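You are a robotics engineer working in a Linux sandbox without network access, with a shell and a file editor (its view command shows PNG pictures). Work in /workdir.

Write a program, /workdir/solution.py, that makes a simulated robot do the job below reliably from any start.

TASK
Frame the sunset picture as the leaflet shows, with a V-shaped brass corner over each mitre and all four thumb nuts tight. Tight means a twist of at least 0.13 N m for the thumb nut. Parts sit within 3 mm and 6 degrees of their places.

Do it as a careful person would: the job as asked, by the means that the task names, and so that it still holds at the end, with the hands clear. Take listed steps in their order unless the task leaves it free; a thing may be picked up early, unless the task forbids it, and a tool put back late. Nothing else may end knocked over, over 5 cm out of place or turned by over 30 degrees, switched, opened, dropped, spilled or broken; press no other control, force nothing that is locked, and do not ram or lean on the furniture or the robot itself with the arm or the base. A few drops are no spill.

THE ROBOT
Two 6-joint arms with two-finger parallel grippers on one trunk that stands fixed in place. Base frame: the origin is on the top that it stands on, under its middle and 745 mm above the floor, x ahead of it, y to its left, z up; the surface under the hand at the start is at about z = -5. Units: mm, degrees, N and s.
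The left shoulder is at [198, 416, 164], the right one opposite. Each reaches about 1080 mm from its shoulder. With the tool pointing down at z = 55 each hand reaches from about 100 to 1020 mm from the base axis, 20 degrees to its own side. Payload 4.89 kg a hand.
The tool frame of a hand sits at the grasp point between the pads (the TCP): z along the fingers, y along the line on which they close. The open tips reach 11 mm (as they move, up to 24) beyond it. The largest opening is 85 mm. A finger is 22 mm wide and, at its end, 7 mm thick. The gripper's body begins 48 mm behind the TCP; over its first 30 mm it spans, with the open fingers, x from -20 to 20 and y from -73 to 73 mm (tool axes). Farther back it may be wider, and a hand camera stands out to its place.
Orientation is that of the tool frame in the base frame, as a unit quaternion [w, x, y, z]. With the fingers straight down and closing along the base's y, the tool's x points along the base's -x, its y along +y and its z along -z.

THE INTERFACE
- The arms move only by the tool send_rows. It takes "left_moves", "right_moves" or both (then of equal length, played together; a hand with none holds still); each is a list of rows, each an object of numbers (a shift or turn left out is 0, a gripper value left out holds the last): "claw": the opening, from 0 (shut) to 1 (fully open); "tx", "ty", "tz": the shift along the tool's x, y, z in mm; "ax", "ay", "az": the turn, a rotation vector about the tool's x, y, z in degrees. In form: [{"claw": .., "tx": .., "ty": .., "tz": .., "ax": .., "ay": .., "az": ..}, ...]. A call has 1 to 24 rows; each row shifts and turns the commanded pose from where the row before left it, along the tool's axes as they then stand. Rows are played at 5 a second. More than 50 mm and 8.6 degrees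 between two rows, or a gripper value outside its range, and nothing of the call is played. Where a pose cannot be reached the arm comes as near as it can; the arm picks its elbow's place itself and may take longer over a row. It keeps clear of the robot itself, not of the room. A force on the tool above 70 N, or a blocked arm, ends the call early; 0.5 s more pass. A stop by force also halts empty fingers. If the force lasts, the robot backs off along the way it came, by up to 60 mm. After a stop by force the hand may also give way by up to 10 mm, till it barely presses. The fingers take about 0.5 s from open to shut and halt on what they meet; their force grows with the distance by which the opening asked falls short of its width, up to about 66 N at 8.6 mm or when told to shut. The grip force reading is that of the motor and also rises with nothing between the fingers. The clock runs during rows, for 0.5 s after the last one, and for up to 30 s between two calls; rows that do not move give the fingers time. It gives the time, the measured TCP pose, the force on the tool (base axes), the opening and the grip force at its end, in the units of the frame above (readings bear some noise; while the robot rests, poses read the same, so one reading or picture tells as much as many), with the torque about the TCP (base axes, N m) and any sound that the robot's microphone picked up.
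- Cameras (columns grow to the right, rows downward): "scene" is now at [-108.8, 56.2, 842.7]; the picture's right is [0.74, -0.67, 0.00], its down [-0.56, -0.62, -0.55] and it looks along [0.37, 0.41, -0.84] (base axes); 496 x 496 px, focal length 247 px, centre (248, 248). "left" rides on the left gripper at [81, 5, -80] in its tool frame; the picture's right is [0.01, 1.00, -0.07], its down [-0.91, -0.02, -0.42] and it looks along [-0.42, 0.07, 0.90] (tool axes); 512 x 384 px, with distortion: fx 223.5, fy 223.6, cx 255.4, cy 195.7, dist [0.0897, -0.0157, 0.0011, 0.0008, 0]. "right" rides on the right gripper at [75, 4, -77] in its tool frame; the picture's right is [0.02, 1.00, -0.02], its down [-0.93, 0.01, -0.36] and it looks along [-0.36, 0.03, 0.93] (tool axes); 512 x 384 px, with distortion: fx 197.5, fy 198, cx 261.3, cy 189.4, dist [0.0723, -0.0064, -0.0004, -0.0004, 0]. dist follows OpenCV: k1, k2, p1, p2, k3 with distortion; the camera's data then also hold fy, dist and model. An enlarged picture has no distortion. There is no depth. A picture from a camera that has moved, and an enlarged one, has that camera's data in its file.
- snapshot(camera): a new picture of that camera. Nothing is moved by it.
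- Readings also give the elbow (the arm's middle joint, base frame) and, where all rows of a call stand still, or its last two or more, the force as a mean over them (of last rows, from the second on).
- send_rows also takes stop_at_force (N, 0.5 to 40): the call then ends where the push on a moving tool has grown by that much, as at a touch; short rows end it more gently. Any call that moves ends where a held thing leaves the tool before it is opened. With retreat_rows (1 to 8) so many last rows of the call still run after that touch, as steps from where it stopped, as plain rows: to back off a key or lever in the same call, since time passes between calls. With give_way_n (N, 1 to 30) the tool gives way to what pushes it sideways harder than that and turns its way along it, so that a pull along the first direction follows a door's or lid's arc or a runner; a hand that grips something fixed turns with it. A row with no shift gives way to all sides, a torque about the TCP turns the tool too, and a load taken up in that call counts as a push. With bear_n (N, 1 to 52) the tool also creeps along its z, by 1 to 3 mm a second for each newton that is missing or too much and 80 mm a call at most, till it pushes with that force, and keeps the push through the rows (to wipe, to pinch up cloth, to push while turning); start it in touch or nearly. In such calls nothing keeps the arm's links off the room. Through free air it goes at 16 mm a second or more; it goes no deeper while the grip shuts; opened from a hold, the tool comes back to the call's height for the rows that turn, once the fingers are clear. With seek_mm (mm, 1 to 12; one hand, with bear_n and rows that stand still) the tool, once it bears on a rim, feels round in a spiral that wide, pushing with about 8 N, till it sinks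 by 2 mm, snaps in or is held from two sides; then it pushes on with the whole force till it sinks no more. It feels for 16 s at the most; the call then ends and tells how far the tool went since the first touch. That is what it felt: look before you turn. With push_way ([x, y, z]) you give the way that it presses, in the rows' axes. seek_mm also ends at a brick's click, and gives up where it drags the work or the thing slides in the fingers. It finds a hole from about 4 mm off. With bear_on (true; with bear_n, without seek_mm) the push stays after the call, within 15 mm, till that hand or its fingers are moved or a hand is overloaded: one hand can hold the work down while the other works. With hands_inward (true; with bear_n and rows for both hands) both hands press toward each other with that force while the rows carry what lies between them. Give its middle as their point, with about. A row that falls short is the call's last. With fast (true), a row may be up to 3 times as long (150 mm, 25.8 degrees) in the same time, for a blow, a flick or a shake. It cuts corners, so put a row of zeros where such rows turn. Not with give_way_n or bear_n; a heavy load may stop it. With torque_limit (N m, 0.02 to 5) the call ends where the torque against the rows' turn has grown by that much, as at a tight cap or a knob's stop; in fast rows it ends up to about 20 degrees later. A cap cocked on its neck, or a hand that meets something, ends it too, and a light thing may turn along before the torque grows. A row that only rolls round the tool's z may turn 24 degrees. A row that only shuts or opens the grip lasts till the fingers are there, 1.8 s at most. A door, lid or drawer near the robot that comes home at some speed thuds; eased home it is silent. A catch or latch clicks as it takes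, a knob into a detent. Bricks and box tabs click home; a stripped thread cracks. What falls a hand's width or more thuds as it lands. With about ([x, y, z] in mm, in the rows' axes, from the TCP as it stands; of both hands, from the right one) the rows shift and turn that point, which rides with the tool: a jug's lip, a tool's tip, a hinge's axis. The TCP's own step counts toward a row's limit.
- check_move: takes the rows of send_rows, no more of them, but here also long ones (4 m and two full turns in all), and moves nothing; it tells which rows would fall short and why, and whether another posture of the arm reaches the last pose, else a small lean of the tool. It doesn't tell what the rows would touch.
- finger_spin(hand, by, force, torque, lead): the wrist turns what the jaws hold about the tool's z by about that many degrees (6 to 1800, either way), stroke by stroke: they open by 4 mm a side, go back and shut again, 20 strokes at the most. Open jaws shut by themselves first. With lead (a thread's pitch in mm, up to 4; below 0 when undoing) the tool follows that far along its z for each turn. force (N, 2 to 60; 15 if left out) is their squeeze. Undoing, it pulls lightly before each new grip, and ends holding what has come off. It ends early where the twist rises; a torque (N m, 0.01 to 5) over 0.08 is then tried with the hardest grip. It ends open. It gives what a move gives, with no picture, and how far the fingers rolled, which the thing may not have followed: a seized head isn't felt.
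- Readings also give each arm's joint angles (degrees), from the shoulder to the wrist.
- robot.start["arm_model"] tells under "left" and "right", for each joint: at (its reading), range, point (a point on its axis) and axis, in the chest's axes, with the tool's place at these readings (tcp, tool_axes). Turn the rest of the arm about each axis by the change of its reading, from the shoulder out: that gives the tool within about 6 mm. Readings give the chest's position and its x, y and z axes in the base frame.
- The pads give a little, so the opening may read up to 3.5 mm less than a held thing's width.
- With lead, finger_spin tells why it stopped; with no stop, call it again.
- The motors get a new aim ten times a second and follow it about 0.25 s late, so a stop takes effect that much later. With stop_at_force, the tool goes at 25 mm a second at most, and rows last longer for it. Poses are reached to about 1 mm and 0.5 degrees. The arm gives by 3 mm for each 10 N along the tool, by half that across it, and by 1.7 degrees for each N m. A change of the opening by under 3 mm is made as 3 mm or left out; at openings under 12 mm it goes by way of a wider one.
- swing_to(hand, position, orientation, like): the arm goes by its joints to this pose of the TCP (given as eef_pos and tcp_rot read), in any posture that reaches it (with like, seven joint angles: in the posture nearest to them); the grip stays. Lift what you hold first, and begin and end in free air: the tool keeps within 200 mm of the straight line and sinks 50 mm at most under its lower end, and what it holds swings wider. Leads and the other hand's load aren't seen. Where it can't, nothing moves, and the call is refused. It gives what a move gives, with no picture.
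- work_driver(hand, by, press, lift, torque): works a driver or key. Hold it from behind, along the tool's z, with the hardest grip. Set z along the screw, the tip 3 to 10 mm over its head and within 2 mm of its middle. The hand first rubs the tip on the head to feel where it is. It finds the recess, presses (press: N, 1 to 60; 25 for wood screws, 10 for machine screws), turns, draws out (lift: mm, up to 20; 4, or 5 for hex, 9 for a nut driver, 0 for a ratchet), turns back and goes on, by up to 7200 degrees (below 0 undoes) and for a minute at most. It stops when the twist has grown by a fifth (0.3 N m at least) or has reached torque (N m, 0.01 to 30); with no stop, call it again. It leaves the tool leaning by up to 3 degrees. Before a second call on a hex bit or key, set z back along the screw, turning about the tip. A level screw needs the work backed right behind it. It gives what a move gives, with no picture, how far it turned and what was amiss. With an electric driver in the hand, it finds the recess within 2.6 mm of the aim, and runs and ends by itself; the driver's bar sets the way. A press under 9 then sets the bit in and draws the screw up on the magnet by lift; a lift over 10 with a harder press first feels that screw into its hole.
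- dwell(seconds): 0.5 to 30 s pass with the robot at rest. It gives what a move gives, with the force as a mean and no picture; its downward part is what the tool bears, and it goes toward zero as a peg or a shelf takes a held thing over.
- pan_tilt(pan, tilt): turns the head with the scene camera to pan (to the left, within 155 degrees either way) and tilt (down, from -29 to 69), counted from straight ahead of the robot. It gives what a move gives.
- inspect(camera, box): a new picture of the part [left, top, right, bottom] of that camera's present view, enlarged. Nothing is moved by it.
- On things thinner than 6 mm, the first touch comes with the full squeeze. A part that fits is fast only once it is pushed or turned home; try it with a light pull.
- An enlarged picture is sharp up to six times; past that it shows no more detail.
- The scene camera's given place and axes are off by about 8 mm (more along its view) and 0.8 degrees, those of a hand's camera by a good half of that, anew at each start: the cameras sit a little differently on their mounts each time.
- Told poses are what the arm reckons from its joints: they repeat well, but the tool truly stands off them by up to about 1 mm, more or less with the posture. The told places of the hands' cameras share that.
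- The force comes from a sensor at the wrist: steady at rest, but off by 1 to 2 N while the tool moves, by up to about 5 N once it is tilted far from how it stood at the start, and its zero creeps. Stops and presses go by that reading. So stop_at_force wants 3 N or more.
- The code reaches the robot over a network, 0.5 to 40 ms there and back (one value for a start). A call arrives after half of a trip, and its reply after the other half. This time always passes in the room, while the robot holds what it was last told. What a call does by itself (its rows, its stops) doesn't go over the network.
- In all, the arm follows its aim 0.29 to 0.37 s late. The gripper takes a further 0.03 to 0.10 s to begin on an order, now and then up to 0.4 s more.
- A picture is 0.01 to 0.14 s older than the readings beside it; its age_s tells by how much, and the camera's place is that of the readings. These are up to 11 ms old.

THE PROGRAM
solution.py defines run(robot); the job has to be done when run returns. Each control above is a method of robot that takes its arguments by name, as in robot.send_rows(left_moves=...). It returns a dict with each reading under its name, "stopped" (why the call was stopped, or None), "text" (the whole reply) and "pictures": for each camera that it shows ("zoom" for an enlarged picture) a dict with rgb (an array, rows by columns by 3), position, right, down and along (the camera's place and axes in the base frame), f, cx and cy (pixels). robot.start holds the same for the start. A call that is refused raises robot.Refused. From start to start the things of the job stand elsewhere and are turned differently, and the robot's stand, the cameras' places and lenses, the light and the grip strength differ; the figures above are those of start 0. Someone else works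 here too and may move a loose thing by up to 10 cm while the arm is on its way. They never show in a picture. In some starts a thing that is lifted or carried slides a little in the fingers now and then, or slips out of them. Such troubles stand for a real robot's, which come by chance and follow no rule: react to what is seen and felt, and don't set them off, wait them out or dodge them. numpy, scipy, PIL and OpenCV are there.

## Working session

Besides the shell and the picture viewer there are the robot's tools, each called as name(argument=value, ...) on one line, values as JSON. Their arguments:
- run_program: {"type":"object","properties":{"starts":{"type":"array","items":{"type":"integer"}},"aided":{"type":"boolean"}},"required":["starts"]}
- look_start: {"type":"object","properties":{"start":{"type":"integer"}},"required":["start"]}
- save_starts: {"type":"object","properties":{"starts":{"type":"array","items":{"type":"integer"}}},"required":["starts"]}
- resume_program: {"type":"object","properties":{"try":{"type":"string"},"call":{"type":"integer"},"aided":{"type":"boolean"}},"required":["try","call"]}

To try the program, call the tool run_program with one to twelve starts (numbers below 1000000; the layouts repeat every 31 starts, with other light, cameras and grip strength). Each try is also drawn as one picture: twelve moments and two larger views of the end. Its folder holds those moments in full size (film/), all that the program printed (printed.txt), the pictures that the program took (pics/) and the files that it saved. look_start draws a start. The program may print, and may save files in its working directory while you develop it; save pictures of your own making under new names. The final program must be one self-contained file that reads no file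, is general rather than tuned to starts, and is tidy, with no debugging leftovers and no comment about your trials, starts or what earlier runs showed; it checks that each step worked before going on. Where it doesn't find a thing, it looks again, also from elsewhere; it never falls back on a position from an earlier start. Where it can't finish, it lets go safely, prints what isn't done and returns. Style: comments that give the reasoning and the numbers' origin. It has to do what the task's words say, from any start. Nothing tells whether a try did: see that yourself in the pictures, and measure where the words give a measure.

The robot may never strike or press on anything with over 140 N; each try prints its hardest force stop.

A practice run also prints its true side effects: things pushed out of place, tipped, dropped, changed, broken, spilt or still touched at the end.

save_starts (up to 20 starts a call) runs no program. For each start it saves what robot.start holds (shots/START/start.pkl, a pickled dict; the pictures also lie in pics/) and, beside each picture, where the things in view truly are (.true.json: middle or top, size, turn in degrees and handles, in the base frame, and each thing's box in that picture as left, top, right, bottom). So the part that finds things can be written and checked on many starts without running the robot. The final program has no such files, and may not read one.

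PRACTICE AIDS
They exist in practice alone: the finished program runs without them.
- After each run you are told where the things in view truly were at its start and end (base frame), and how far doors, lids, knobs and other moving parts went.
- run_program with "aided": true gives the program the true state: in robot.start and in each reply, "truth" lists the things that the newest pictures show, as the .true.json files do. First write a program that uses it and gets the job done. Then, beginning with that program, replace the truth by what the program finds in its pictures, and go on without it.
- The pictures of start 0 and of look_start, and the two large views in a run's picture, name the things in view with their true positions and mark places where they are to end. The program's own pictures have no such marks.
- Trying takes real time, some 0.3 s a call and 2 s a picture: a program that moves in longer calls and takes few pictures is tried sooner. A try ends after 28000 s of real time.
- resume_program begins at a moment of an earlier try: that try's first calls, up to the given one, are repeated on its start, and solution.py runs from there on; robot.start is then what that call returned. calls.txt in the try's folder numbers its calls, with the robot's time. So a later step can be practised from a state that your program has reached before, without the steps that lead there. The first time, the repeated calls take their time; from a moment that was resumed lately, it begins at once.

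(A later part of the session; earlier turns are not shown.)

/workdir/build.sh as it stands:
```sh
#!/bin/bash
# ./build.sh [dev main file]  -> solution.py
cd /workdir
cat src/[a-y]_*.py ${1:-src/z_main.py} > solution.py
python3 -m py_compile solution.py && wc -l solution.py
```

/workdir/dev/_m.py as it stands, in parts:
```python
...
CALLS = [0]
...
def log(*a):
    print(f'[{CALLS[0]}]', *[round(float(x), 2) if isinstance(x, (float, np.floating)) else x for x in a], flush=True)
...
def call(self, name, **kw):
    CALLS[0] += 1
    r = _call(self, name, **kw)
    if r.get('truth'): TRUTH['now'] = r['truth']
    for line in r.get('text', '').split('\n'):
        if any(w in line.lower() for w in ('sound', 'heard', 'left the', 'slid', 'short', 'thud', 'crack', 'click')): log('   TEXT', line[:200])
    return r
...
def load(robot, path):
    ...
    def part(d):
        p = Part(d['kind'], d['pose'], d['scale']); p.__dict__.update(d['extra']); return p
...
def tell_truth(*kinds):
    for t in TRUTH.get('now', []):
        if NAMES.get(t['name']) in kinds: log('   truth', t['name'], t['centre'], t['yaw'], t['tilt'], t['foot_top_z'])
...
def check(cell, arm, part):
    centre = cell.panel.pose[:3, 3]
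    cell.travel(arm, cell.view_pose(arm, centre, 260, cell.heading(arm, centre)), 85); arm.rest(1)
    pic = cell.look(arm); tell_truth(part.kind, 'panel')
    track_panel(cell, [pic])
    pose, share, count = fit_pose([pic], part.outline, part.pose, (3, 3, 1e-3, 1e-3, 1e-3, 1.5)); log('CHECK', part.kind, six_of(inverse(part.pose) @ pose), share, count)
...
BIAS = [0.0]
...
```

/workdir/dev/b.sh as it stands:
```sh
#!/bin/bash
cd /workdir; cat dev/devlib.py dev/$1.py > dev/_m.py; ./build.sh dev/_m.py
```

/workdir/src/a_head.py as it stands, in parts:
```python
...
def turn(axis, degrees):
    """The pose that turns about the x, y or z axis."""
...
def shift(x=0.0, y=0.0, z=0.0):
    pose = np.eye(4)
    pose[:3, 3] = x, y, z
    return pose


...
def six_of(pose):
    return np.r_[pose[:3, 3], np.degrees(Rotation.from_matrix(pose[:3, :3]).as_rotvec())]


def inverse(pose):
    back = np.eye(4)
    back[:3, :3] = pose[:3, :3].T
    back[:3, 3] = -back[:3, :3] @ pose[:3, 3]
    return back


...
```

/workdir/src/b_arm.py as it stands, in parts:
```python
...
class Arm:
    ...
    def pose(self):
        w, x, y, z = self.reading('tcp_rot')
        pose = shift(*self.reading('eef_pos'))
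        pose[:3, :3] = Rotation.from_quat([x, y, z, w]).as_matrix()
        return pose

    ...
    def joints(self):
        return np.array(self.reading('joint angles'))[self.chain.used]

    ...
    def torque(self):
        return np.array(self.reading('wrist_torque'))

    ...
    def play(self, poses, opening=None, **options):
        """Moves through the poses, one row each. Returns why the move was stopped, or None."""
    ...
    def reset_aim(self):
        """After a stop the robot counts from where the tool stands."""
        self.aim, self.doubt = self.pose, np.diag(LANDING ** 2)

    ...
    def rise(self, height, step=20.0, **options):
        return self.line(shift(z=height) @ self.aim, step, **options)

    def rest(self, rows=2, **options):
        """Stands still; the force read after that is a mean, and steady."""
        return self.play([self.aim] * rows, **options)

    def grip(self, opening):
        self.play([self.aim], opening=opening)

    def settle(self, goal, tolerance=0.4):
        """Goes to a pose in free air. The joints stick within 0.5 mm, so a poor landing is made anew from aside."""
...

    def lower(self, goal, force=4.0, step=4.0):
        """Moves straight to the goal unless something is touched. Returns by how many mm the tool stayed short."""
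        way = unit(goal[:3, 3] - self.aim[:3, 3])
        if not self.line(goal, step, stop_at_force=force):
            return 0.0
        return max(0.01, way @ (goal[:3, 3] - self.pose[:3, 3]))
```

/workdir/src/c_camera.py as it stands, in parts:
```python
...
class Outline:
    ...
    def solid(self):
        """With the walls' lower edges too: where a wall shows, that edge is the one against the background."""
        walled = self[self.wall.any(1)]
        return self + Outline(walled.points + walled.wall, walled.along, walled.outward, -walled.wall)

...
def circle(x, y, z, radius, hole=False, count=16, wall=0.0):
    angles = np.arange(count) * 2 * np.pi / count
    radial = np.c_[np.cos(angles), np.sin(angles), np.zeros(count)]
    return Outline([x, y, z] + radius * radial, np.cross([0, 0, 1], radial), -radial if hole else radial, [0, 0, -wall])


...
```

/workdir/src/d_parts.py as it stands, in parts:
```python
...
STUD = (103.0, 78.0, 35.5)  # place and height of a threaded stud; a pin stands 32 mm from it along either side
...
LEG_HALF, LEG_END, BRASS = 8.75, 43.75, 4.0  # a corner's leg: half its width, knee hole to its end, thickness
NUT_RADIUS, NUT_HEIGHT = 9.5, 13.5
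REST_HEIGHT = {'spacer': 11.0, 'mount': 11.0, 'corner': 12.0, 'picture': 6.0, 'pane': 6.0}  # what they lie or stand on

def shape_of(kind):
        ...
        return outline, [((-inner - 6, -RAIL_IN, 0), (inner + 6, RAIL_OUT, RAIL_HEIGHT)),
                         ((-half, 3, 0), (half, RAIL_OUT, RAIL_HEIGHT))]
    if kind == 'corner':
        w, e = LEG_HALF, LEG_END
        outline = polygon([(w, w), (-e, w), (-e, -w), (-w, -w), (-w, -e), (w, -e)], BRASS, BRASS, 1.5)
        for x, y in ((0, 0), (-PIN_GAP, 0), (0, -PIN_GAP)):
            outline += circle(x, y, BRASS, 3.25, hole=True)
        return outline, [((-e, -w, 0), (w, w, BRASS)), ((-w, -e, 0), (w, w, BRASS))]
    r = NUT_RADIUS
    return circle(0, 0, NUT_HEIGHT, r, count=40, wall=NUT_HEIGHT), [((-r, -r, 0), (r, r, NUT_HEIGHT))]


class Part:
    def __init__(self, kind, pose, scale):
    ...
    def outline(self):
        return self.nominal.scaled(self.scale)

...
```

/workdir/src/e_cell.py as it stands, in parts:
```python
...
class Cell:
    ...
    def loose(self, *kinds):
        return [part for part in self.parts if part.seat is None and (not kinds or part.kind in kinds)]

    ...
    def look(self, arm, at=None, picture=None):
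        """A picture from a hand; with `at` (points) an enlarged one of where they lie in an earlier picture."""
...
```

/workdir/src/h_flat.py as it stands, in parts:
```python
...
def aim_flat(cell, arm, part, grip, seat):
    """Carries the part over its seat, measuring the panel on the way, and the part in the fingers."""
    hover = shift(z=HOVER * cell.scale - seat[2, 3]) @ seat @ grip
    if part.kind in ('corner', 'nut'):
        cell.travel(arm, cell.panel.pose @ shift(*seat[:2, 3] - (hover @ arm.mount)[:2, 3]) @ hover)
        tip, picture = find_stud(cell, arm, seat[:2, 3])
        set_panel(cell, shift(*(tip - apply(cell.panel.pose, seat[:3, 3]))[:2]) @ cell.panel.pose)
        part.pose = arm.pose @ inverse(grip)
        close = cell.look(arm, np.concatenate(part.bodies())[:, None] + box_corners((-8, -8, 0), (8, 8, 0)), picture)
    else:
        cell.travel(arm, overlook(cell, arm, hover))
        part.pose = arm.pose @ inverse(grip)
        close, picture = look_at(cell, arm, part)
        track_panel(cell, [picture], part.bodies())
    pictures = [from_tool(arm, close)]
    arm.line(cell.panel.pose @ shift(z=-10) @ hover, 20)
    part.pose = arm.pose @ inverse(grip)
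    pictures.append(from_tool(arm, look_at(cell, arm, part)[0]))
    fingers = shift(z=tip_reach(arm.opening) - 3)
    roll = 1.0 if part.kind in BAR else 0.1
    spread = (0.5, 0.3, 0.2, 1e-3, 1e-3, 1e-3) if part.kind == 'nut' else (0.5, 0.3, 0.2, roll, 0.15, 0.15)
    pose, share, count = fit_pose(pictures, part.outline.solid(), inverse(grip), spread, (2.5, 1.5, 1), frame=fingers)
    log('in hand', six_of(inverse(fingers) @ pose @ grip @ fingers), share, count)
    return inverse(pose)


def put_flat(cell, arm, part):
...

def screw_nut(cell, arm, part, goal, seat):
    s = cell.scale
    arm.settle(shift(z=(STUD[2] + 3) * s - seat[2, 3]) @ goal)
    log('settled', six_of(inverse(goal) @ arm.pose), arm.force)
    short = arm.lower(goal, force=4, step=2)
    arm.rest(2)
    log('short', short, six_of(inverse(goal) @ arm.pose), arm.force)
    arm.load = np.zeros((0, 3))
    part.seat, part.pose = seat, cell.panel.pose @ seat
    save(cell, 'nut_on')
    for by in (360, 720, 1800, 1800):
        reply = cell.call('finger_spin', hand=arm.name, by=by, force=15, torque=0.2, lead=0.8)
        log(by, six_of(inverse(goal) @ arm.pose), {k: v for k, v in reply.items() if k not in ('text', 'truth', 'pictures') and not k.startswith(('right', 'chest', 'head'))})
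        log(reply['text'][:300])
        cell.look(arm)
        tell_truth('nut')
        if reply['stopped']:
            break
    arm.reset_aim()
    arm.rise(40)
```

View /workdir/dev/m.png

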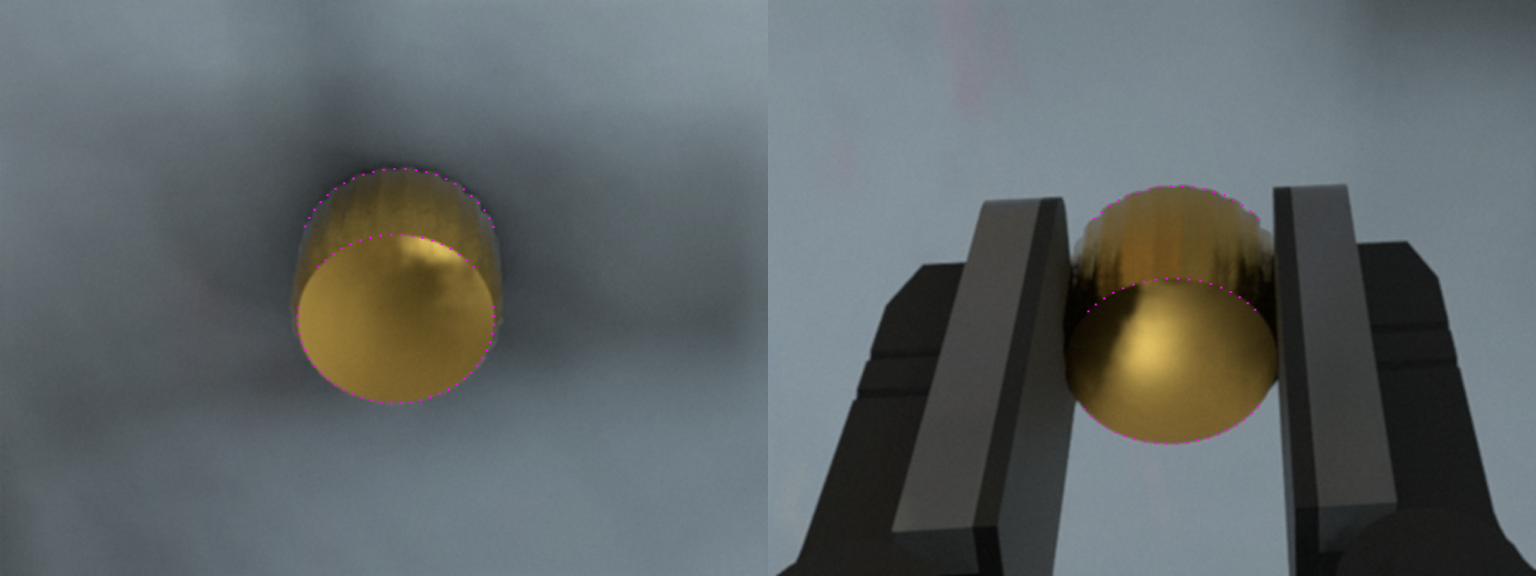

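```bash
cd /workdir; python3 - <<'E'
import glob,json,collections
c=collections.Counter()
for f in glob.glob('shots/*/pics/*.true.json'):
    d=json.load(open(f)); d=d if isinstance(d,list) else d.get('things',d)
    for t in d:
        if 'tilt' in t: c[t['name'],round(t['tilt']/5)*5]+=1
print(sorted(c.items()))
p='/workdir/src/d_parts.py'; t=open(p).read()
t=t.replace('''    r = NUT_RADIUS
    return circle(0, 0, NUT_HEIGHT, r, count=40, wall=NUT_HEIGHT), [((-r, -r, 0), (r, r, NUT_HEIGHT))]
''','''    r = NUT_RADIUS
    rim = circle(0, 0, DOME[1], DOME[0], count=48, wall=DOME[1])
    rim.wall += (r - DOME[0]) * rim.outward
    return rim.solid(), [((-r, -r, 0), (r, r, NUT_HEIGHT))]
''').replace('''NUT_RADIUS, NUT_HEIGHT = 9.5, 13.5
''','''NUT_RADIUS, NUT_HEIGHT, DOME = 9.4, 13.5, (8.6, 11.0)  # the dome: its rim's radius and height
''')
open(p,'w').write(t)
p='/workdir/src/h_flat.py'; t=open(p).read()
t=t.replace("part.outline.solid(), inverse(grip)","part.outline if part.kind == 'nut' else part.outline.solid(), inverse(grip)")
t=t.replace('''    for by in (360, 720, 1800, 1800):
''','''    if arm.pose[2, 3] - goal[2, 3] > 9.3:
        return
    for by in (360, 720, 1800, 1800):
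''')
open(p,'w').write(t)
E
dev/b.sh m2
```

```text
[(('black spacer', 0), 57), (('black spacer', 5), 42), (('brass corner', 0), 381), (('clear pane', 90), 72), (('corner rest', 0), 12), (('cream window mount', 0), 90), (('cream window mount', 5), 12), (('frame back panel', 0), 102), (('framing leaflet', 0), 45), (('long frame rail', 0), 204), (('mount rest', 0), 6), (('short frame rail', 0), 204), (('sunset picture', 90), 81), (('thumb nut', 0), 297)]
1334 solution.py
```

resume_program(try="019_start27", call=351, aided=true)

```text
start 27: the program ran to its end; ended at 704 s after 35 calls; force stops 0; side effects: none; picture: runs/021_start27/film.png
truly, at the start (base frame, mm): frame back panel middle [340.0, 141.0, 24.0], turned -92.0 degrees; sunset picture middle [375.0, 596.0, 86.0], turned -5.0 degrees; black spacer middle [305.0, 403.0, 13.0], turned -93.0 degrees; cream window mount middle [495.0, 402.0, 12.0], turned -90.0 degrees; clear pane middle [371.0, 548.0, 86.0], turned -5.0 degrees; long frame rail middle [339.0, -29.0, 10.0], turned -6.0 degrees; short frame rail middle [307.0, -150.0, 10.0], turned -10.0 degrees; long frame rail middle [329.0, -95.0, 10.0], turned -7.0 degrees; short frame rail middle [47.0, -178.0, 10.0], turned 61.0 degrees; brass corner middle [198.0, -243.0, 12.0], turned 79.0 degrees; brass corner middle [275.0, -250.0, 12.0], turned 96.0 degrees; brass corner middle [357.0, -249.0, 12.0], turned 92.0 degrees; brass corner middle [439.0, -255.0, 12.0], turned -83.0 degrees; thumb nut middle [165.0, -2.0, 5.0], turned 77.0 degrees; thumb nut middle [509.0, -19.0, 5.0], turned -178.0 degrees; thumb nut middle [493.0, -53.0, 5.0], turned 61.0 degrees
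truly, at the end (base frame, mm): frame back panel middle [339.0, 140.0, 24.0], turned -93.0 degrees; sunset picture middle [339.0, 140.0, 14.0], turned -93.0 degrees; cream window mount middle [339.0, 140.0, 23.0], turned -93.0 degrees; clear pane middle [339.0, 141.0, 26.0], turned -93.0 degrees; long frame rail middle [427.0, 136.0, 24.0], turned 87.0 degrees; short frame rail middle [345.0, 255.0, 24.0], turned 177.0 degrees; long frame rail middle [251.0, 145.0, 24.0], turned -93.0 degrees; short frame rail middle [333.0, 25.0, 24.0], turned -3.0 degrees; brass corner middle [198.0, -243.0, 12.0], turned 79.0 degrees; brass corner middle [400.0, 45.0, 38.0], turned 87.0 degrees; brass corner middle [409.0, 230.0, 38.0], turned 177.0 degrees; brass corner middle [278.0, 236.0, 38.0], turned -93.0 degrees; thumb nut middle [418.0, 24.0, 48.0], turned -152.0 degrees; thumb nut middle [509.0, -19.0, 5.0], turned -178.0 degrees; thumb nut middle [493.0, -53.0, 5.0], turned 61.0 degrees; thumb nut middle [487.0, -109.0, 5.0], turned -21.0 degrees
eft_eef_pos': [419.4, 24.7, 71.6], 'left_tcp_rot': [-0.004, 1.0, -0.02, -0.01], 'left_force': [-0.2, -0.8, 0.1], 'left_mean force': [-0.45, -1.04, 0.31], 'left_wrist_torque': [0.11, 0.0, -0.03], 'left_opening': 30.7, 'left_grip_force': 0.0, 'left_joint angles': [33.1, 17.0, 0.0, 113.5, 129.3, 89.7, -149.2], 'left_elbow': [160.0, 346.1, 570.1], 'fingers rolled': 990.0, 'strokes': 7}
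[379] time: 655.0
left_eef_pos: [419.4, 24.7, 71.6]
left_tcp_rot: [-0.004, 1.0, -0.02, -0.01]
left_force: [-0.2, -0.8, 0.1]
left_mean force: [-0.45, -1.04, 0.31]
left_wrist_torque: [0.11, 0.0, -0.03]
left_opening: 30.7
left_grip_force: 0.0
left_joint angles: [33.1, 17.0, 0.0, 113.5, 129.3, 89.7, -149.2]
l
[380]    truth thumb nut [419.0, 25.0, 49.0] -7.0 0 [41.0, 56.0]
[380]    truth thumb nut [509.0, -19.0, 5.0] -178.0 0 [-2.0, 12.0]
[380]    truth thumb nut [493.0, -53.0, 5.0] 61.0 0 [-2.0, 12.0]
[380]    truth thumb nut [487.0, -109.0, 5.0] -21.0 0 [-2.0, 12.0]
[381] 1800 [ -2.16  -0.93  -1.37   0.41   0.4  -16.65] {'stopped': 'the twist at the wrist rose to the torque asked for', 'time': 699.9, 'left_eef_pos': [418.7, 23.6, 69.9], 'left_tcp_rot': [-0.005, 0.614, 0.79, 0.0], 'left_force': [0.0, 0.1, -0.2], 'left_mean force': [0.36, 0.33, -0.15], 'left_wrist_torque': [-0.05, 0.04, -0.03], 'left_opening': 30.3, 'left_grip_force': 0.0, 'left_joint angles': [33.4, 17.0, 0.0, 114.0, 130.4, 90.1, -42.4], 'left_elbow': [160.0, 346.1, 570.1], 'fingers rolled': 483.0, 'strokes': 5}
[381] time: 699.9
left_eef_pos: [418.7, 23.6, 69.9]
left_tcp_rot: [-0.005, 0.614, 0.79, 0.0]
left_force: [0.0, 0.1, -0.2]
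left_mean force: [0.36, 0.33, -0.15]
left_wrist_torque: [-0.05, 0.04, -0.03]
left_opening: 30.3
left_grip_force: 0.0
left_joint angles: [33.4, 17.0, 0.0, 114.0, 130.4, 90.1, -42.4]
lef
[382]    truth thumb nut [418.0, 24.0, 48.0] -152.0 0 [40.0, 55.0]
[382]    truth thumb nut [509.0, -19.0, 5.0] -178.0 0 [-2.0, 12.0]
[382]    truth thumb nut [493.0, -53.0, 5.0] 61.0 0 [-2.0, 12.0]
[382]    truth thumb nut [487.0, -109.0, 5.0] -21.0 0 [-2.0, 12.0]
[386]    truth frame back panel [339.0, 140.0, 24.0] -93.0 0 [-2.0, 50.0]
[386]    truth thumb nut [418.0, 24.0, 48.0] -152.0 0 [40.0, 55.0]
[386]    truth thumb nut [509.0, -19.0, 5.0] -178.0 0 [-2.0, 12.0]
[386]    truth thumb nut [493.0, -53.0, 5.0] 61.0 0 [-2.0, 12.0]
[386]    truth thumb nut [487.0, -109.0, 5.0] -21.0 0 [-2.0, 12.0]
[386] panel [ 0.97 -0.45  1.07 -0.54] 0.78 362
[386] CHECK nut [ 0.58  1.34 -0.   -0.   -0.   -0.  ] 0.71 52
```

```bash
cd /workdir; grep -v '^left_\|^lef\|^l$' runs/021_start27/printed.txt | grep -v "truth thumb nut \[\(509\|493\|487\)" | sed -e "s/'left_tcp_rot[^]]*\], //; s/'left_joint angles[^]]*\], 'left_elbow[^]]*\], //" | cut -c1-420; cat runs/021_start27/calls.txt | tail -14
```

```text
[351] plan 30.6 [  0.     0.    28.21 180.     0.  ] [111.55  84.47  28.16   0.     0.  ]
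[355] nut [-0.28 -0.77 -0.   -0.    0.    0.  ] 0.94 48
[359] short 0.0 opening 20.4 20.36 76.7 [ 0.1 -0.9  0.5]
[360] opening 20.4 [0.8 0.2 0.1]
[365] stud [0.4 0.3 0. ] 0.6
[370] in hand [-0.59 -0.45 -0.13  0.   -0.    0.  ] 1.0 59
[371]    settle [-0.1   0.49 -0.03  0.16 -0.   -0.09] [-0.02  0.1   0.  ]
[372]    settle [ 0.06 -0.42 -0.03  0.16 -0.   -0.09] [ 0.01 -0.1   0.  ]
[372] settled [  0.06  -0.42 -13.57   0.16  -0.    -0.09] [ 0.4 -0.6  0.5]
[374] short 7.47 [-0.32  0.1  -8.77  0.16 -0.   -0.09] [ 0.9  0.2 -0.2]
[374] SAVED nut_on
[375] 360 [-0.01  0.29 -7.57 -0.09 -0.24 -0.09] {'stopped': None, 'time': 540.1, 'left_eef_pos': [420.0, 25.7, 76.1], 'left_force': [0.5, -0.2, 0.2], 'left_mean force': [0.21, -0.21, 0.14], 'left_wrist_torque': [0.03, 0.09, -0.02], 'left_opening': 30.0, 'left_grip_force': 0.1, 'fingers rolled': 360.0, 'strokes': 4}
[375] time: 540.1
[376]    truth thumb nut [420.0, 26.0, 53.0] -93.0 0 [46.0, 60.0]
[377] 720 [-0.73 -0.08 -5.87  1.05 -0.1   0.16] {'stopped': None, 'time': 590.6, 'left_eef_pos': [419.6, 25.0, 74.4], 'left_force': [-0.6, -1.0, -0.1], 'left_mean force': [-0.53, -1.04, -0.1], 'left_wrist_torque': [0.17, -0.08, -0.03], 'left_opening': 30.7, 'left_grip_force': 0.0, 'fingers rolled': 720.0, 'strokes': 6}
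[377] time: 590.6
[378]    truth thumb nut [419.0, 25.0, 51.0] -94.0 0 [44.0, 58.0]
[379] 1800 [-1.03 -0.27 -3.07  1.25 -0.57 89.93] {'stopped': None, 'time': 655.0, 'left_eef_pos': [419.4, 24.7, 71.6], 'left_force': [-0.2, -0.8, 0.1], 'left_mean force': [-0.45, -1.04, 0.31], 'left_wrist_torque': [0.11, 0.0, -0.03], 'left_opening': 30.7, 'left_grip_force': 0.0, 'fingers rolled': 990.0, 'strokes': 7}
[379] time: 655.0
[380]    truth thumb nut [419.0, 25.0, 49.0] -7.0 0 [41.0, 56.0]
[381] 1800 [ -2.16  -0.93  -1.37   0.41   0.4  -16.65] {'stopped': 'the twist at the wrist rose to the torque asked for', 'time': 699.9, 'left_eef_pos': [418.7, 23.6, 69.9], 'left_force': [0.0, 0.1, -0.2], 'left_mean force': [0.36, 0.33, -0.15], 'left_wrist_torque': [-0.05, 0.04, -0.03], 'left_opening': 30.3, 'left_grip_force': 0.0, 'fingers rolled': 483.0, 'strokes': 5}
[381] time: 699.9
[382]    truth thumb nut [418.0, 24.0, 48.0] -152.0 0 [40.0, 55.0]
[386]    truth frame back panel [339.0, 140.0, 24.0] -93.0 0 [-2.0, 50.0]
[386]    truth thumb nut [418.0, 24.0, 48.0] -152.0 0 [40.0, 55.0]
[386] panel [ 0.97 -0.45  1.07 -0.54] 0.78 362
[386] CHECK nut [ 0.58  1.34 -0.   -0.   -0.   -0.  ] 0.71 52
373 511.0 s send_rows
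374 512.1 s send_rows
375 540.1 s finger_spin
376 540.2 s snapshot
377 590.6 s finger_spin
378 590.6 s snapshot
379 655.0 s finger_spin
380 655.0 s snapshot
381 699.9 s finger_spin
382 699.9 s snapshot
383 701.2 s send_rows
384 702.7 s send_rows
385 703.5 s send_rows
386 703.6 s snapshot
```

```bash
cd /workdir
cat > dev/m2.py <<'E'
@guarded
def run(robot):
    cell=load(robot,'/workdir/runs/021_start27/state_nut_on.pkl'); CALLS[0]=382
    arm=cell.left; arm.reset_aim()
    arm.rest(3); log(arm.torque, arm.force, arm.joints)
    arm.grip(0); arm.rest(3); log(arm.torque, arm.force, arm.opening)
    start=arm.pose
    for i in range(30):
        a=arm.aim@turn('z',2 if i<10 else 5)
        arm.play([a,a,a],); log(i,six_of(inverse(start)@arm.pose),arm.torque,arm.force,arm.opening)
        if i%5==4: cell.look(arm); tell_truth('nut','panel')
    arm.grip(32); arm.rise(40); cell.look(arm); tell_truth('nut','panel')
E
dev/b.sh m2
```

```text
1337 solution.py
```

resume_program(try="021_start27", call=382, aided=true)

```text
start 27: the program ran to its end; ended at 747 s after 42 calls; force stops 0; side effects: none; picture: runs/022_start27/film.png
truly, at the start (base frame, mm): frame back panel middle [340.0, 141.0, 24.0], turned -92.0 degrees; sunset picture middle [375.0, 596.0, 86.0], turned -5.0 degrees; black spacer middle [305.0, 403.0, 13.0], turned -93.0 degrees; cream window mount middle [495.0, 402.0, 12.0], turned -90.0 degrees; clear pane middle [371.0, 548.0, 86.0], turned -5.0 degrees; long frame rail middle [339.0, -29.0, 10.0], turned -6.0 degrees; short frame rail middle [307.0, -150.0, 10.0], turned -10.0 degrees; long frame rail middle [329.0, -95.0, 10.0], turned -7.0 degrees; short frame rail middle [47.0, -178.0, 10.0], turned 61.0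 degrees; brass corner middle [198.0, -243.0, 12.0], turned 79.0 degrees; brass corner middle [275.0, -250.0, 12.0], turned 96.0 degrees; brass corner middle [357.0, -249.0, 12.0], turned 92.0 degrees; brass corner middle [439.0, -255.0, 12.0], turned -83.0 degrees; thumb nut middle [165.0, -2.0, 5.0], turned 77.0 degrees; thumb nut middle [509.0, -19.0, 5.0], turned -178.0 degrees; thumb nut middle [493.0, -53.0, 5.0], turned 61.0 degrees
truly, at the end (base frame, mm): frame back panel middle [397.0, 165.0, 24.0], turned -120.0 degrees; sunset picture middle [397.0, 165.0, 14.0], turned -121.0 degrees; cream window mount middle [397.0, 165.0, 23.0], turned -120.0 degrees; clear pane middle [397.0, 166.0, 26.0], turned -120.0 degrees; long frame rail middle [473.0, 120.0, 24.0], turned 60.0 degrees; short frame rail middle [455.0, 264.0, 24.0], turned 150.0 degrees; long frame rail middle [321.0, 210.0, 24.0], turned -120.0 degrees; short frame rail middle [338.0, 66.0, 24.0], turned -30.0 degrees; brass corner middle [198.0, -243.0, 12.0], turned 79.0 degrees; brass corner middle [407.0, 52.0, 38.0], turned 59.0 degrees; brass corner middle [500.0, 213.0, 38.0], turned 150.0 degrees; brass corner middle [387.0, 279.0, 38.0], turned -120.0 degrees; thumb nut middle [413.0, 26.0, 48.0], turned 153.0 degrees; thumb nut middle [509.0, -19.0, 5.0], turned -178.0 degrees; thumb nut middle [493.0, -53.0, 5.0], turned 61.0 degrees; thumb nut middle [487.0, -109.0, 5.0], turned -21.0 degrees
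0.51  0.22  0.01 59.24] [ 0.03 -0.17  0.39] [-2.8  0.  -0.3] 20.4
[407] 18 [ 0.36 -0.22  0.6   0.28  0.12 64.18] [0.15 0.21 0.24] [-3.4  0.7  0.3] 20.4
[408] 19 [ 0.31 -0.43  0.6   0.06 -0.31 69.37] [0.28 0.08 0.26] [-1.9 -2.  -0.5] 20.4
[409]    truth frame back panel [339.0, 140.0, 24.0] -94.0 0 [-2.0, 50.0]
[409]    truth thumb nut [416.0, 23.0, 48.0] -177.0 0 [40.0, 55.0]
[409]    truth thumb nut [509.0, -19.0, 5.0] -178.0 0 [-2.0, 12.0]
[409]    truth thumb nut [493.0, -53.0, 5.0] 61.0 0 [-2.0, 12.0]
[409]    truth thumb nut [487.0, -109.0, 5.0] -21.0 0 [-2.0, 12.0]
[410] 20 [ 0.36  0.61  0.3   0.13 -0.19 74.26] [0.31 0.23 0.19] [-0.5 -1.7 -1.6] 20.4
[411] 21 [ 0.02  0.32  0.2   0.02 -0.09 79.1 ] [ 0.21 -0.01  0.43] [-0.8 -2.3 -3.1] 20.0
[412] 22 [-0.61 -0.46  0.6   0.19 -0.05 83.89] [0.08 0.   0.6 ] [-2.9 -0.9 -0.2] 20.0
[413] 23 [-0.41  0.41  0.19  0.1  -0.12 89.24] [-0.23 -0.16  0.24] [-1.1 -1.5 -4.8] 19.6
[414] 24 [-0.51 -0.02  0.2   0.01 -0.2  94.08] [ 0.22 -0.07  0.45] [-2.2 -1.7 -3.6] 19.6
[415]    truth frame back panel [349.0, 147.0, 24.0] -100.0 0 [-2.0, 50.0]
[415]    truth thumb nut [413.0, 23.0, 48.0] 176.0 0 [40.0, 55.0]
[415]    truth thumb nut [509.0, -19.0, 5.0] -178.0 0 [-2.0, 12.0]
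[415]    truth thumb nut [493.0, -53.0, 5.0] 61.0 0 [-2.0, 12.0]
[415]    truth thumb nut [487.0, -109.0, 5.0] -21.0 0 [-2.0, 12.0]
[416] 25 [ 0.12  0.34  0.3   0.01 -0.17 99.13] [-0.04 -0.2   0.47] [-2.5 -0.9 -4.6] 19.6
[417] 26 [ -0.     0.     0.4   -0.    -0.14 104.17] [-0.36  0.13  0.18] [-0.2 -0.9 -4.6] 20.0
[418] 27 [ -0.05  -0.22   0.4   -0.13   0.15 109.22] [-0.37  0.04  0.22] [-0.6 -0.1 -4.8] 20.0
[419] 28 [  0.17   0.56   0.4   -0.12  -0.01 113.93] [0.33 0.03 0.42] [-2.7 -1.  -1.3] 20.0
[420] 29 [  0.24   0.27   0.5   -0.12   0.03 119.12] [0.26 0.17 0.38] [-1.8 -0.6 -1.7] 20.0
[421]    truth frame back panel [397.0, 165.0, 24.0] -121.0 0 [-2.0, 50.0]
[421]    truth thumb nut [413.0, 26.0, 48.0] 153.0 0 [40.0, 55.0]
[421]    truth thumb nut [509.0, -19.0, 5.0] -178.0 0 [-2.0, 12.0]
[421]    truth thumb nut [493.0, -53.0, 5.0] 61.0 0 [-2.0, 12.0]
[421]    truth thumb nut [487.0, -109.0, 5.0] -21.0 0 [-2.0, 12.0]
[424]    truth frame back panel [397.0, 165.0, 24.0] -120.0 0 [-2.0, 50.0]
[424]    truth thumb nut [413.0, 26.0, 48.0] 153.0 0 [40.0, 55.0]
[424]    truth thumb nut [509.0, -19.0, 5.0] -178.0 0 [-2.0, 12.0]
[424]    truth thumb nut [493.0, -53.0, 5.0] 61.0 0 [-2.0, 12.0]
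[424]    truth thumb nut [487.0, -109.0, 5.0] -21.0 0 [-2.0, 12.0]
```

```bash
cd /workdir; grep -v "truth thumb nut \[\(509\|493\|487\)" runs/022_start27/printed.txt
```

```text
[383] [-0.07  0.03 -0.03] [ 0.   0.4 -0.1] [ 33.4  17.  114.  130.4  90.1 -42.4]
[385] [ 0.12 -0.33 -0.02] [ 1.  -0.6  0.4] 19.6
[386] 0 [ 0.12 -0.07  0.1  -0.1   0.07  1.4 ] [ 0.18 -0.27  0.14] [ 0.2 -0.6  0. ] 19.6
[387] 1 [ 0.12 -0.07  0.1  -0.1   0.08  3.19] [-0.07 -0.08  0.31] [-0.1 -0.7  0.3] 20.0
[388] 2 [ 0.12 -0.07  0.1  -0.11  0.08  5.3 ] [0.21 0.   0.21] [-0.6 -1.4  1.2] 20.0
[389] 3 [ 0.05 -0.19  0.1   0.06 -0.05  7.09] [ 0.11 -0.3   0.37] [-0.2 -1.3  0.2] 20.0
[390] 4 [ 0.07 -0.29  0.2   0.03  0.11  9.11] [ 0.1  -0.05  0.25] [-2.2  0.   2.5] 20.0
[391]    truth frame back panel [339.0, 140.0, 24.0] -93.0 0 [-2.0, 50.0]
[391]    truth thumb nut [418.0, 24.0, 48.0] -154.0 0 [40.0, 55.0]
[392] 5 [ 0.02 -0.51  0.2   0.11  0.05 11.06] [0.15 0.38 0.36] [-0.4 -1.   0.7] 20.0
[393] 6 [ 0.07 -0.7   0.2   0.1   0.05 12.92] [-0.04 -0.24  0.44] [-2.9 -2.1 -0.3] 20.0
[394] 7 [ 0.07 -0.7   0.2   0.26  0.08 14.87] [0.06 0.38 0.45] [-1.6 -2.1 -0.7] 20.0
[395] 8 [ 0.05 -0.6   0.3   0.41  0.1  17.06] [-0.11 -0.32  0.46] [-3.9 -1.4  0.1] 20.4
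[396] 9 [ 0.05 -0.6   0.3   0.49  0.04 19.  ] [ 0.06 -0.17  0.5 ] [-5.1 -1.3  1.6] 20.4
[397]    truth frame back panel [339.0, 140.0, 24.0] -93.0 0 [-2.0, 50.0]
[397]    truth thumb nut [418.0, 24.0, 48.0] -162.0 0 [40.0, 55.0]
[398] 10 [ 0.17 -0.68  0.3   0.33 -0.13 23.63] [-0.06 -0.24  0.54] [-3.3 -2.1 -0.8] 20.4
[399] 11 [ 0.17 -0.68  0.3   0.39 -0.02 28.44] [-0.03  0.08  0.65] [-2.2 -0.6  0.8] 20.4
[400] 12 [ 0.34 -0.53  0.41  0.28  0.07 33.69] [-0.17 -0.19  0.65] [-3.6 -1.3  0.4] 20.4
[401] 13 [ 0.58 -0.68  0.41  0.26  0.09 38.71] [0.16 0.11 0.58] [-2.6  0.9  2.4] 20.4
[402] 14 [ 0.29 -1.16  0.51  0.28 -0.22 43.55] [0.2  0.32 0.53] [-1.3 -2.4  0.4] 20.4
[403]    truth frame back panel [339.0, 140.0, 24.0] -93.0 0 [-2.0, 50.0]
[403]    truth thumb nut [417.0, 24.0, 48.0] -174.0 0 [40.0, 55.0]
[404] 15 [ 0.6  -0.77  0.51  0.36 -0.28 48.93] [0.35 0.26 0.46] [-3.7 -0.7 -0.7] 20.4
[405] 16 [ 0.31 -0.43  0.5   0.23 -0.02 54.01] [0.25 0.02 0.43] [-3.6  1.9 -0.1] 20.4
[406] 17 [ 0.29 -0.75  0.51  0.22  0.01 59.24] [ 0.03 -0.17  0.39] [-2.8  0.  -0.3] 20.4
[407] 18 [ 0.36 -0.22  0.6   0.28  0.12 64.18] [0.15 0.21 0.24] [-3.4  0.7  0.3] 20.4
[408] 19 [ 0.31 -0.43  0.6   0.06 -0.31 69.37] [0.28 0.08 0.26] [-1.9 -2.  -0.5] 20.4
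[409]    truth frame back panel [339.0, 140.0, 24.0] -94.0 0 [-2.0, 50.0]
[409]    truth thumb nut [416.0, 23.0, 48.0] -177.0 0 [40.0, 55.0]
[410] 20 [ 0.36  0.61  0.3   0.13 -0.19 74.26] [0.31 0.23 0.19] [-0.5 -1.7 -1.6] 20.4
[411] 21 [ 0.02  0.32  0.2   0.02 -0.09 79.1 ] [ 0.21 -0.01  0.43] [-0.8 -2.3 -3.1] 20.0
[412] 22 [-0.61 -0.46  0.6   0.19 -0.05 83.89] [0.08 0.   0.6 ] [-2.9 -0.9 -0.2] 20.0
[413] 23 [-0.41  0.41  0.19  0.1  -0.12 89.24] [-0.23 -0.16  0.24] [-1.1 -1.5 -4.8] 19.6
[414] 24 [-0.51 -0.02  0.2   0.01 -0.2  94.08] [ 0.22 -0.07  0.45] [-2.2 -1.7 -3.6] 19.6
[415]    truth frame back panel [349.0, 147.0, 24.0] -100.0 0 [-2.0, 50.0]
[415]    truth thumb nut [413.0, 23.0, 48.0] 176.0 0 [40.0, 55.0]
[416] 25 [ 0.12  0.34  0.3   0.01 -0.17 99.13] [-0.04 -0.2   0.47] [-2.5 -0.9 -4.6] 19.6
[417] 26 [ -0.     0.     0.4   -0.    -0.14 104.17] [-0.36  0.13  0.18] [-0.2 -0.9 -4.6] 20.0
[418] 27 [ -0.05  -0.22   0.4   -0.13   0.15 109.22] [-0.37  0.04  0.22] [-0.6 -0.1 -4.8] 20.0
[419] 28 [  0.17   0.56   0.4   -0.12  -0.01 113.93] [0.33 0.03 0.42] [-2.7 -1.  -1.3] 20.0
[420] 29 [  0.24   0.27   0.5   -0.12   0.03 119.12] [0.26 0.17 0.38] [-1.8 -0.6 -1.7] 20.0
[421]    truth frame back panel [397.0, 165.0, 24.0] -121.0 0 [-2.0, 50.0]
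[421]    truth thumb nut [413.0, 26.0, 48.0] 153.0 0 [40.0, 55.0]
[424]    truth frame back panel [397.0, 165.0, 24.0] -120.0 0 [-2.0, 50.0]
[424]    truth thumb nut [413.0, 26.0, 48.0] 153.0 0 [40.0, 55.0]
```

```bash
cd /workdir
python3 - <<'E'
p='/workdir/src/b_arm.py'; t=open(p).read()
t=t.replace('''    def lower(self''','''    def roll(self, degrees, **options):
        """Turns about the tool's axis, in the 24 degree rows that are allowed for that."""
        count = int(abs(degrees) / 23.9) + 1
        step = round(degrees / count, 1)
        stopped = self.cell.call('send_rows', **{f'{self.name}_moves': [{'az': step}] * count}, **options)['stopped']
        self.aim = self.aim @ turn('z', step * count)
        if stopped:
            self.reset_aim()
        return stopped

    def wiggle(self, radius, force):
        """Bears down with this force while it circles twice, as one eases a part onto pins."""
        angles = np.radians(np.arange(0, 720, 60))
        ring = [self.aim @ shift(radius * np.cos(angle), radius * np.sin(angle)) for angle in angles]
        centre = self.aim
        self.play([centre, *ring, centre, centre], bear_n=force)
        self.aim = shift(z=self.pose[2, 3] - centre[2, 3]) @ centre

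    def lower(self''')
open(p,'w').write(t)
p='/workdir/src/h_flat.py'; t=open(p).read()
t=t[:t.index('def screw_nut')]+'''def screw_nut(cell, arm, part, goal, seat):
    s = cell.scale
    width = 2 * NUT_RADIUS * s
    goal = goal @ shift(x=BIAS[0])
    arm.settle(shift(z=(STUD[2] + 3) * s - seat[2, 3]) @ goal)
    log('settled', six_of(inverse(goal) @ arm.pose), arm.force)
    short = arm.lower(goal, force=4, step=2)
    log('short', short, six_of(inverse(goal) @ arm.pose), arm.force)
    for radius in (0.3, 1.2, 2.2):
        arm.wiggle(radius, 4)
        log('wiggle', radius, six_of(inverse(goal) @ arm.pose), arm.force)
        arm.rest(2)
        log('   rest', six_of(inverse(goal) @ arm.pose), arm.force)
        if arm.pose[2, 3] - goal[2, 3] < 8.6:
            break
    else:
        return
    arm.load = np.zeros((0, 3))
    part.seat, part.pose = seat, cell.panel.pose @ seat
    way = np.sign(arm.chain.axes[5] @ arm.chain.tool[:3, 2])
    for stroke in range(14):
        zero = arm.torque[2]
        stopped = arm.roll(166 - way * arm.joints[5], torque_limit=0.08)
        log('stroke', stroke, stopped, six_of(inverse(goal) @ arm.pose), arm.force, arm.torque, arm.opening)
        if stopped:
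            arm.grip(width + 8)
            zero = arm.torque[2]
            arm.grip(0)
            for step in range(15):
                arm.play([arm.aim @ turn('z', 2)] * 2)
                log('  twist', arm.torque[2] - zero, arm.joints[5])
                if arm.torque[2] - zero > 0.3:
                    break
            cell.look(arm); tell_truth('nut', 'panel')
            if step < 14:
                break
        arm.grip(width + 8)
        arm.roll(-166 - way * arm.joints[5])
        arm.play([arm.aim @ shift(z=0.8 * s * 332 / 360)] * 2, opening=width - 2)
        if stroke % 2 == 0:
            cell.look(arm); tell_truth('nut', 'panel')
    arm.grip(width + 8)
    arm.rise(40)
'''
open(p,'w').write(t)
E
cat > dev/m2.py <<'E'
@guarded
def run(robot):
    cell=load(robot,'/workdir/runs/019_start27/state_3.pkl')
    arm=cell.left
    c=[p for p in cell.parts if p.kind=='corner'][0]
    n=Part('nut',np.eye(4),cell.scale); n.seat=c.seat; cell.parts.append(n)
    for b in (0,2.0):
        BIAS[0]=b
        part=cell.loose('nut')[0]; cell.part=part
        put_flat(cell,arm,part)
        check(cell,arm,part)
E
dev/b.sh m2
```

```text
1375 solution.py
```

resume_program(try="019_start27", call=351, aided=true)

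```text
start 27: the program ran to its end; ended at 767 s after 174 calls; force stops 0; side effects: none; picture: runs/023_start27/film.png
truly, at the start (base frame, mm): frame back panel middle [340.0, 141.0, 24.0], turned -92.0 degrees; sunset picture middle [375.0, 596.0, 86.0], turned -5.0 degrees; black spacer middle [305.0, 403.0, 13.0], turned -93.0 degrees; cream window mount middle [495.0, 402.0, 12.0], turned -90.0 degrees; clear pane middle [371.0, 548.0, 86.0], turned -5.0 degrees; long frame rail middle [339.0, -29.0, 10.0], turned -6.0 degrees; short frame rail middle [307.0, -150.0, 10.0], turned -10.0 degrees; long frame rail middle [329.0, -95.0, 10.0], turned -7.0 degrees; short frame rail middle [47.0, -178.0, 10.0], turned 61.0 degrees; brass corner middle [198.0, -243.0, 12.0], turned 79.0 degrees; brass corner middle [275.0, -250.0, 12.0], turned 96.0 degrees; brass corner middle [357.0, -249.0, 12.0], turned 92.0 degrees; brass corner middle [439.0, -255.0, 12.0], turned -83.0 degrees; thumb nut middle [165.0, -2.0, 5.0], turned 77.0 degrees; thumb nut middle [509.0, -19.0, 5.0], turned -178.0 degrees; thumb nut middle [493.0, -53.0, 5.0], turned 61.0 degrees
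truly, at the end (base frame, mm): frame back panel middle [340.0, 143.0, 24.0], turned -93.0 degrees; sunset picture middle [340.0, 142.0, 14.0], turned -93.0 degrees; cream window mount middle [340.0, 142.0, 23.0], turned -93.0 degrees; clear pane middle [340.0, 143.0, 26.0], turned -93.0 degrees; long frame rail middle [428.0, 138.0, 24.0], turned 87.0 degrees; short frame rail middle [345.0, 257.0, 24.0], turned 177.0 degrees; long frame rail middle [251.0, 147.0, 24.0], turned -93.0 degrees; short frame rail middle [334.0, 27.0, 24.0], turned -3.0 degrees; brass corner middle [198.0, -243.0, 12.0], turned 79.0 degrees; brass corner middle [401.0, 48.0, 38.0], turned 87.0 degrees; brass corner middle [409.0, 232.0, 38.0], turned 177.0 degrees; brass corner middle [278.0, 238.0, 38.0], turned -93.0 degrees; thumb nut middle [419.0, 27.0, 48.0], turned -76.0 degrees; thumb nut middle [429.0, 250.0, 48.0], turned 43.0 degrees; thumb nut middle [493.0, -53.0, 5.0], turned 61.0 degrees; thumb nut middle [487.0, -109.0, 5.0], turned -21.0 degrees
]    truth thumb nut [430.0, 250.0, 52.0] 36.0 0 [45.0, 59.0]
[488]    truth thumb nut [493.0, -53.0, 5.0] 61.0 0 [-2.0, 12.0]
[488]    truth thumb nut [487.0, -109.0, 5.0] -21.0 0 [-2.0, 12.0]
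[489] stroke 3 None [-0.18 -0.06 -3.56  0.    0.   18.43] [-0.7  0.1 -0.3] [ 0.05 -0.05  0.  ] 20.4
[493] stroke 4 None [-0.04 -0.33 -2.36 -0.25  0.06 18.66] [-0.8  0.6 -0.2] [-0.02 -0.03 -0.01] 20.0
[497]    truth frame back panel [340.0, 142.0, 24.0] -93.0 0 [-2.0, 50.0]
[497]    truth thumb nut [419.0, 27.0, 48.0] -76.0 0 [40.0, 55.0]
[497]    truth thumb nut [430.0, 250.0, 50.0] 92.0 0 [43.0, 58.0]
[497]    truth thumb nut [493.0, -53.0, 5.0] 61.0 0 [-2.0, 12.0]
[497]    truth thumb nut [487.0, -109.0, 5.0] -21.0 0 [-2.0, 12.0]
[498] stroke 5 None [ 0.23 -0.19 -1.66 -0.08 -0.14 18.43] [-0.5  0.4  0. ] [-0.02 -0.02  0.01] 20.0
[502] stroke 6 None [ 0.14 -0.24 -1.26  0.    0.   18.43] [-0.1  0.2 -0.2] [0.   0.02 0.  ] 20.4
[506]    truth frame back panel [340.0, 142.0, 24.0] -93.0 0 [-2.0, 50.0]
[506]    truth thumb nut [419.0, 27.0, 48.0] -76.0 0 [40.0, 55.0]
[506]    truth thumb nut [430.0, 250.0, 49.0] 149.0 0 [41.0, 56.0]
[506]    truth thumb nut [493.0, -53.0, 5.0] 61.0 0 [-2.0, 12.0]
[506]    truth thumb nut [487.0, -109.0, 5.0] -21.0 0 [-2.0, 12.0]
[507] stroke 7 None [ 0.14 -0.46 -0.16 -0.25  0.06 18.66] [ 0.  -0.4  0.4] [0.06 0.03 0.  ] 20.0
[511] stroke 8 stopped in row 7 (left hand): the torque grew by the amount asked; the commanded pose is now the measured one [  0.23  -0.64   0.34  -0.08   0.34 172.83] [-0.2 -0.6  0. ] [ 0.08  0.   -0.08] 20.0
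[514]   twist -0.06 39.1
[515]   twist 0.21 37.2
[516]   twist 0.02 35.2
[517]   twist -0.03 33.3
[518]   twist 0.21 31.3
[519]   twist 0.33 29.5
[520]    truth frame back panel [340.0, 143.0, 24.0] -93.0 0 [-2.0, 50.0]
[520]    truth thumb nut [419.0, 27.0, 48.0] -76.0 0 [40.0, 55.0]
[520]    truth thumb nut [429.0, 250.0, 48.0] 43.0 0 [40.0, 55.0]
[520]    truth thumb nut [493.0, -53.0, 5.0] 61.0 0 [-2.0, 12.0]
[520]    truth thumb nut [487.0, -109.0, 5.0] -21.0 0 [-2.0, 12.0]
[525]    truth frame back panel [340.0, 143.0, 24.0] -93.0 0 [-2.0, 50.0]
[525]    truth thumb nut [419.0, 27.0, 48.0] -76.0 0 [40.0, 55.0]
[525]    truth thumb nut [429.0, 250.0, 48.0] 43.0 0 [40.0, 55.0]
[525]    truth thumb nut [493.0, -53.0, 5.0] 61.0 0 [-2.0, 12.0]
[525]    truth thumb nut [487.0, -109.0, 5.0] -21.0 0 [-2.0, 12.0]
[525] panel [-0.06  0.23  1.11 -0.03] 0.88 360
[525] CHECK nut [0.74 1.25 0.   0.   0.   0.  ] 0.7 50
```

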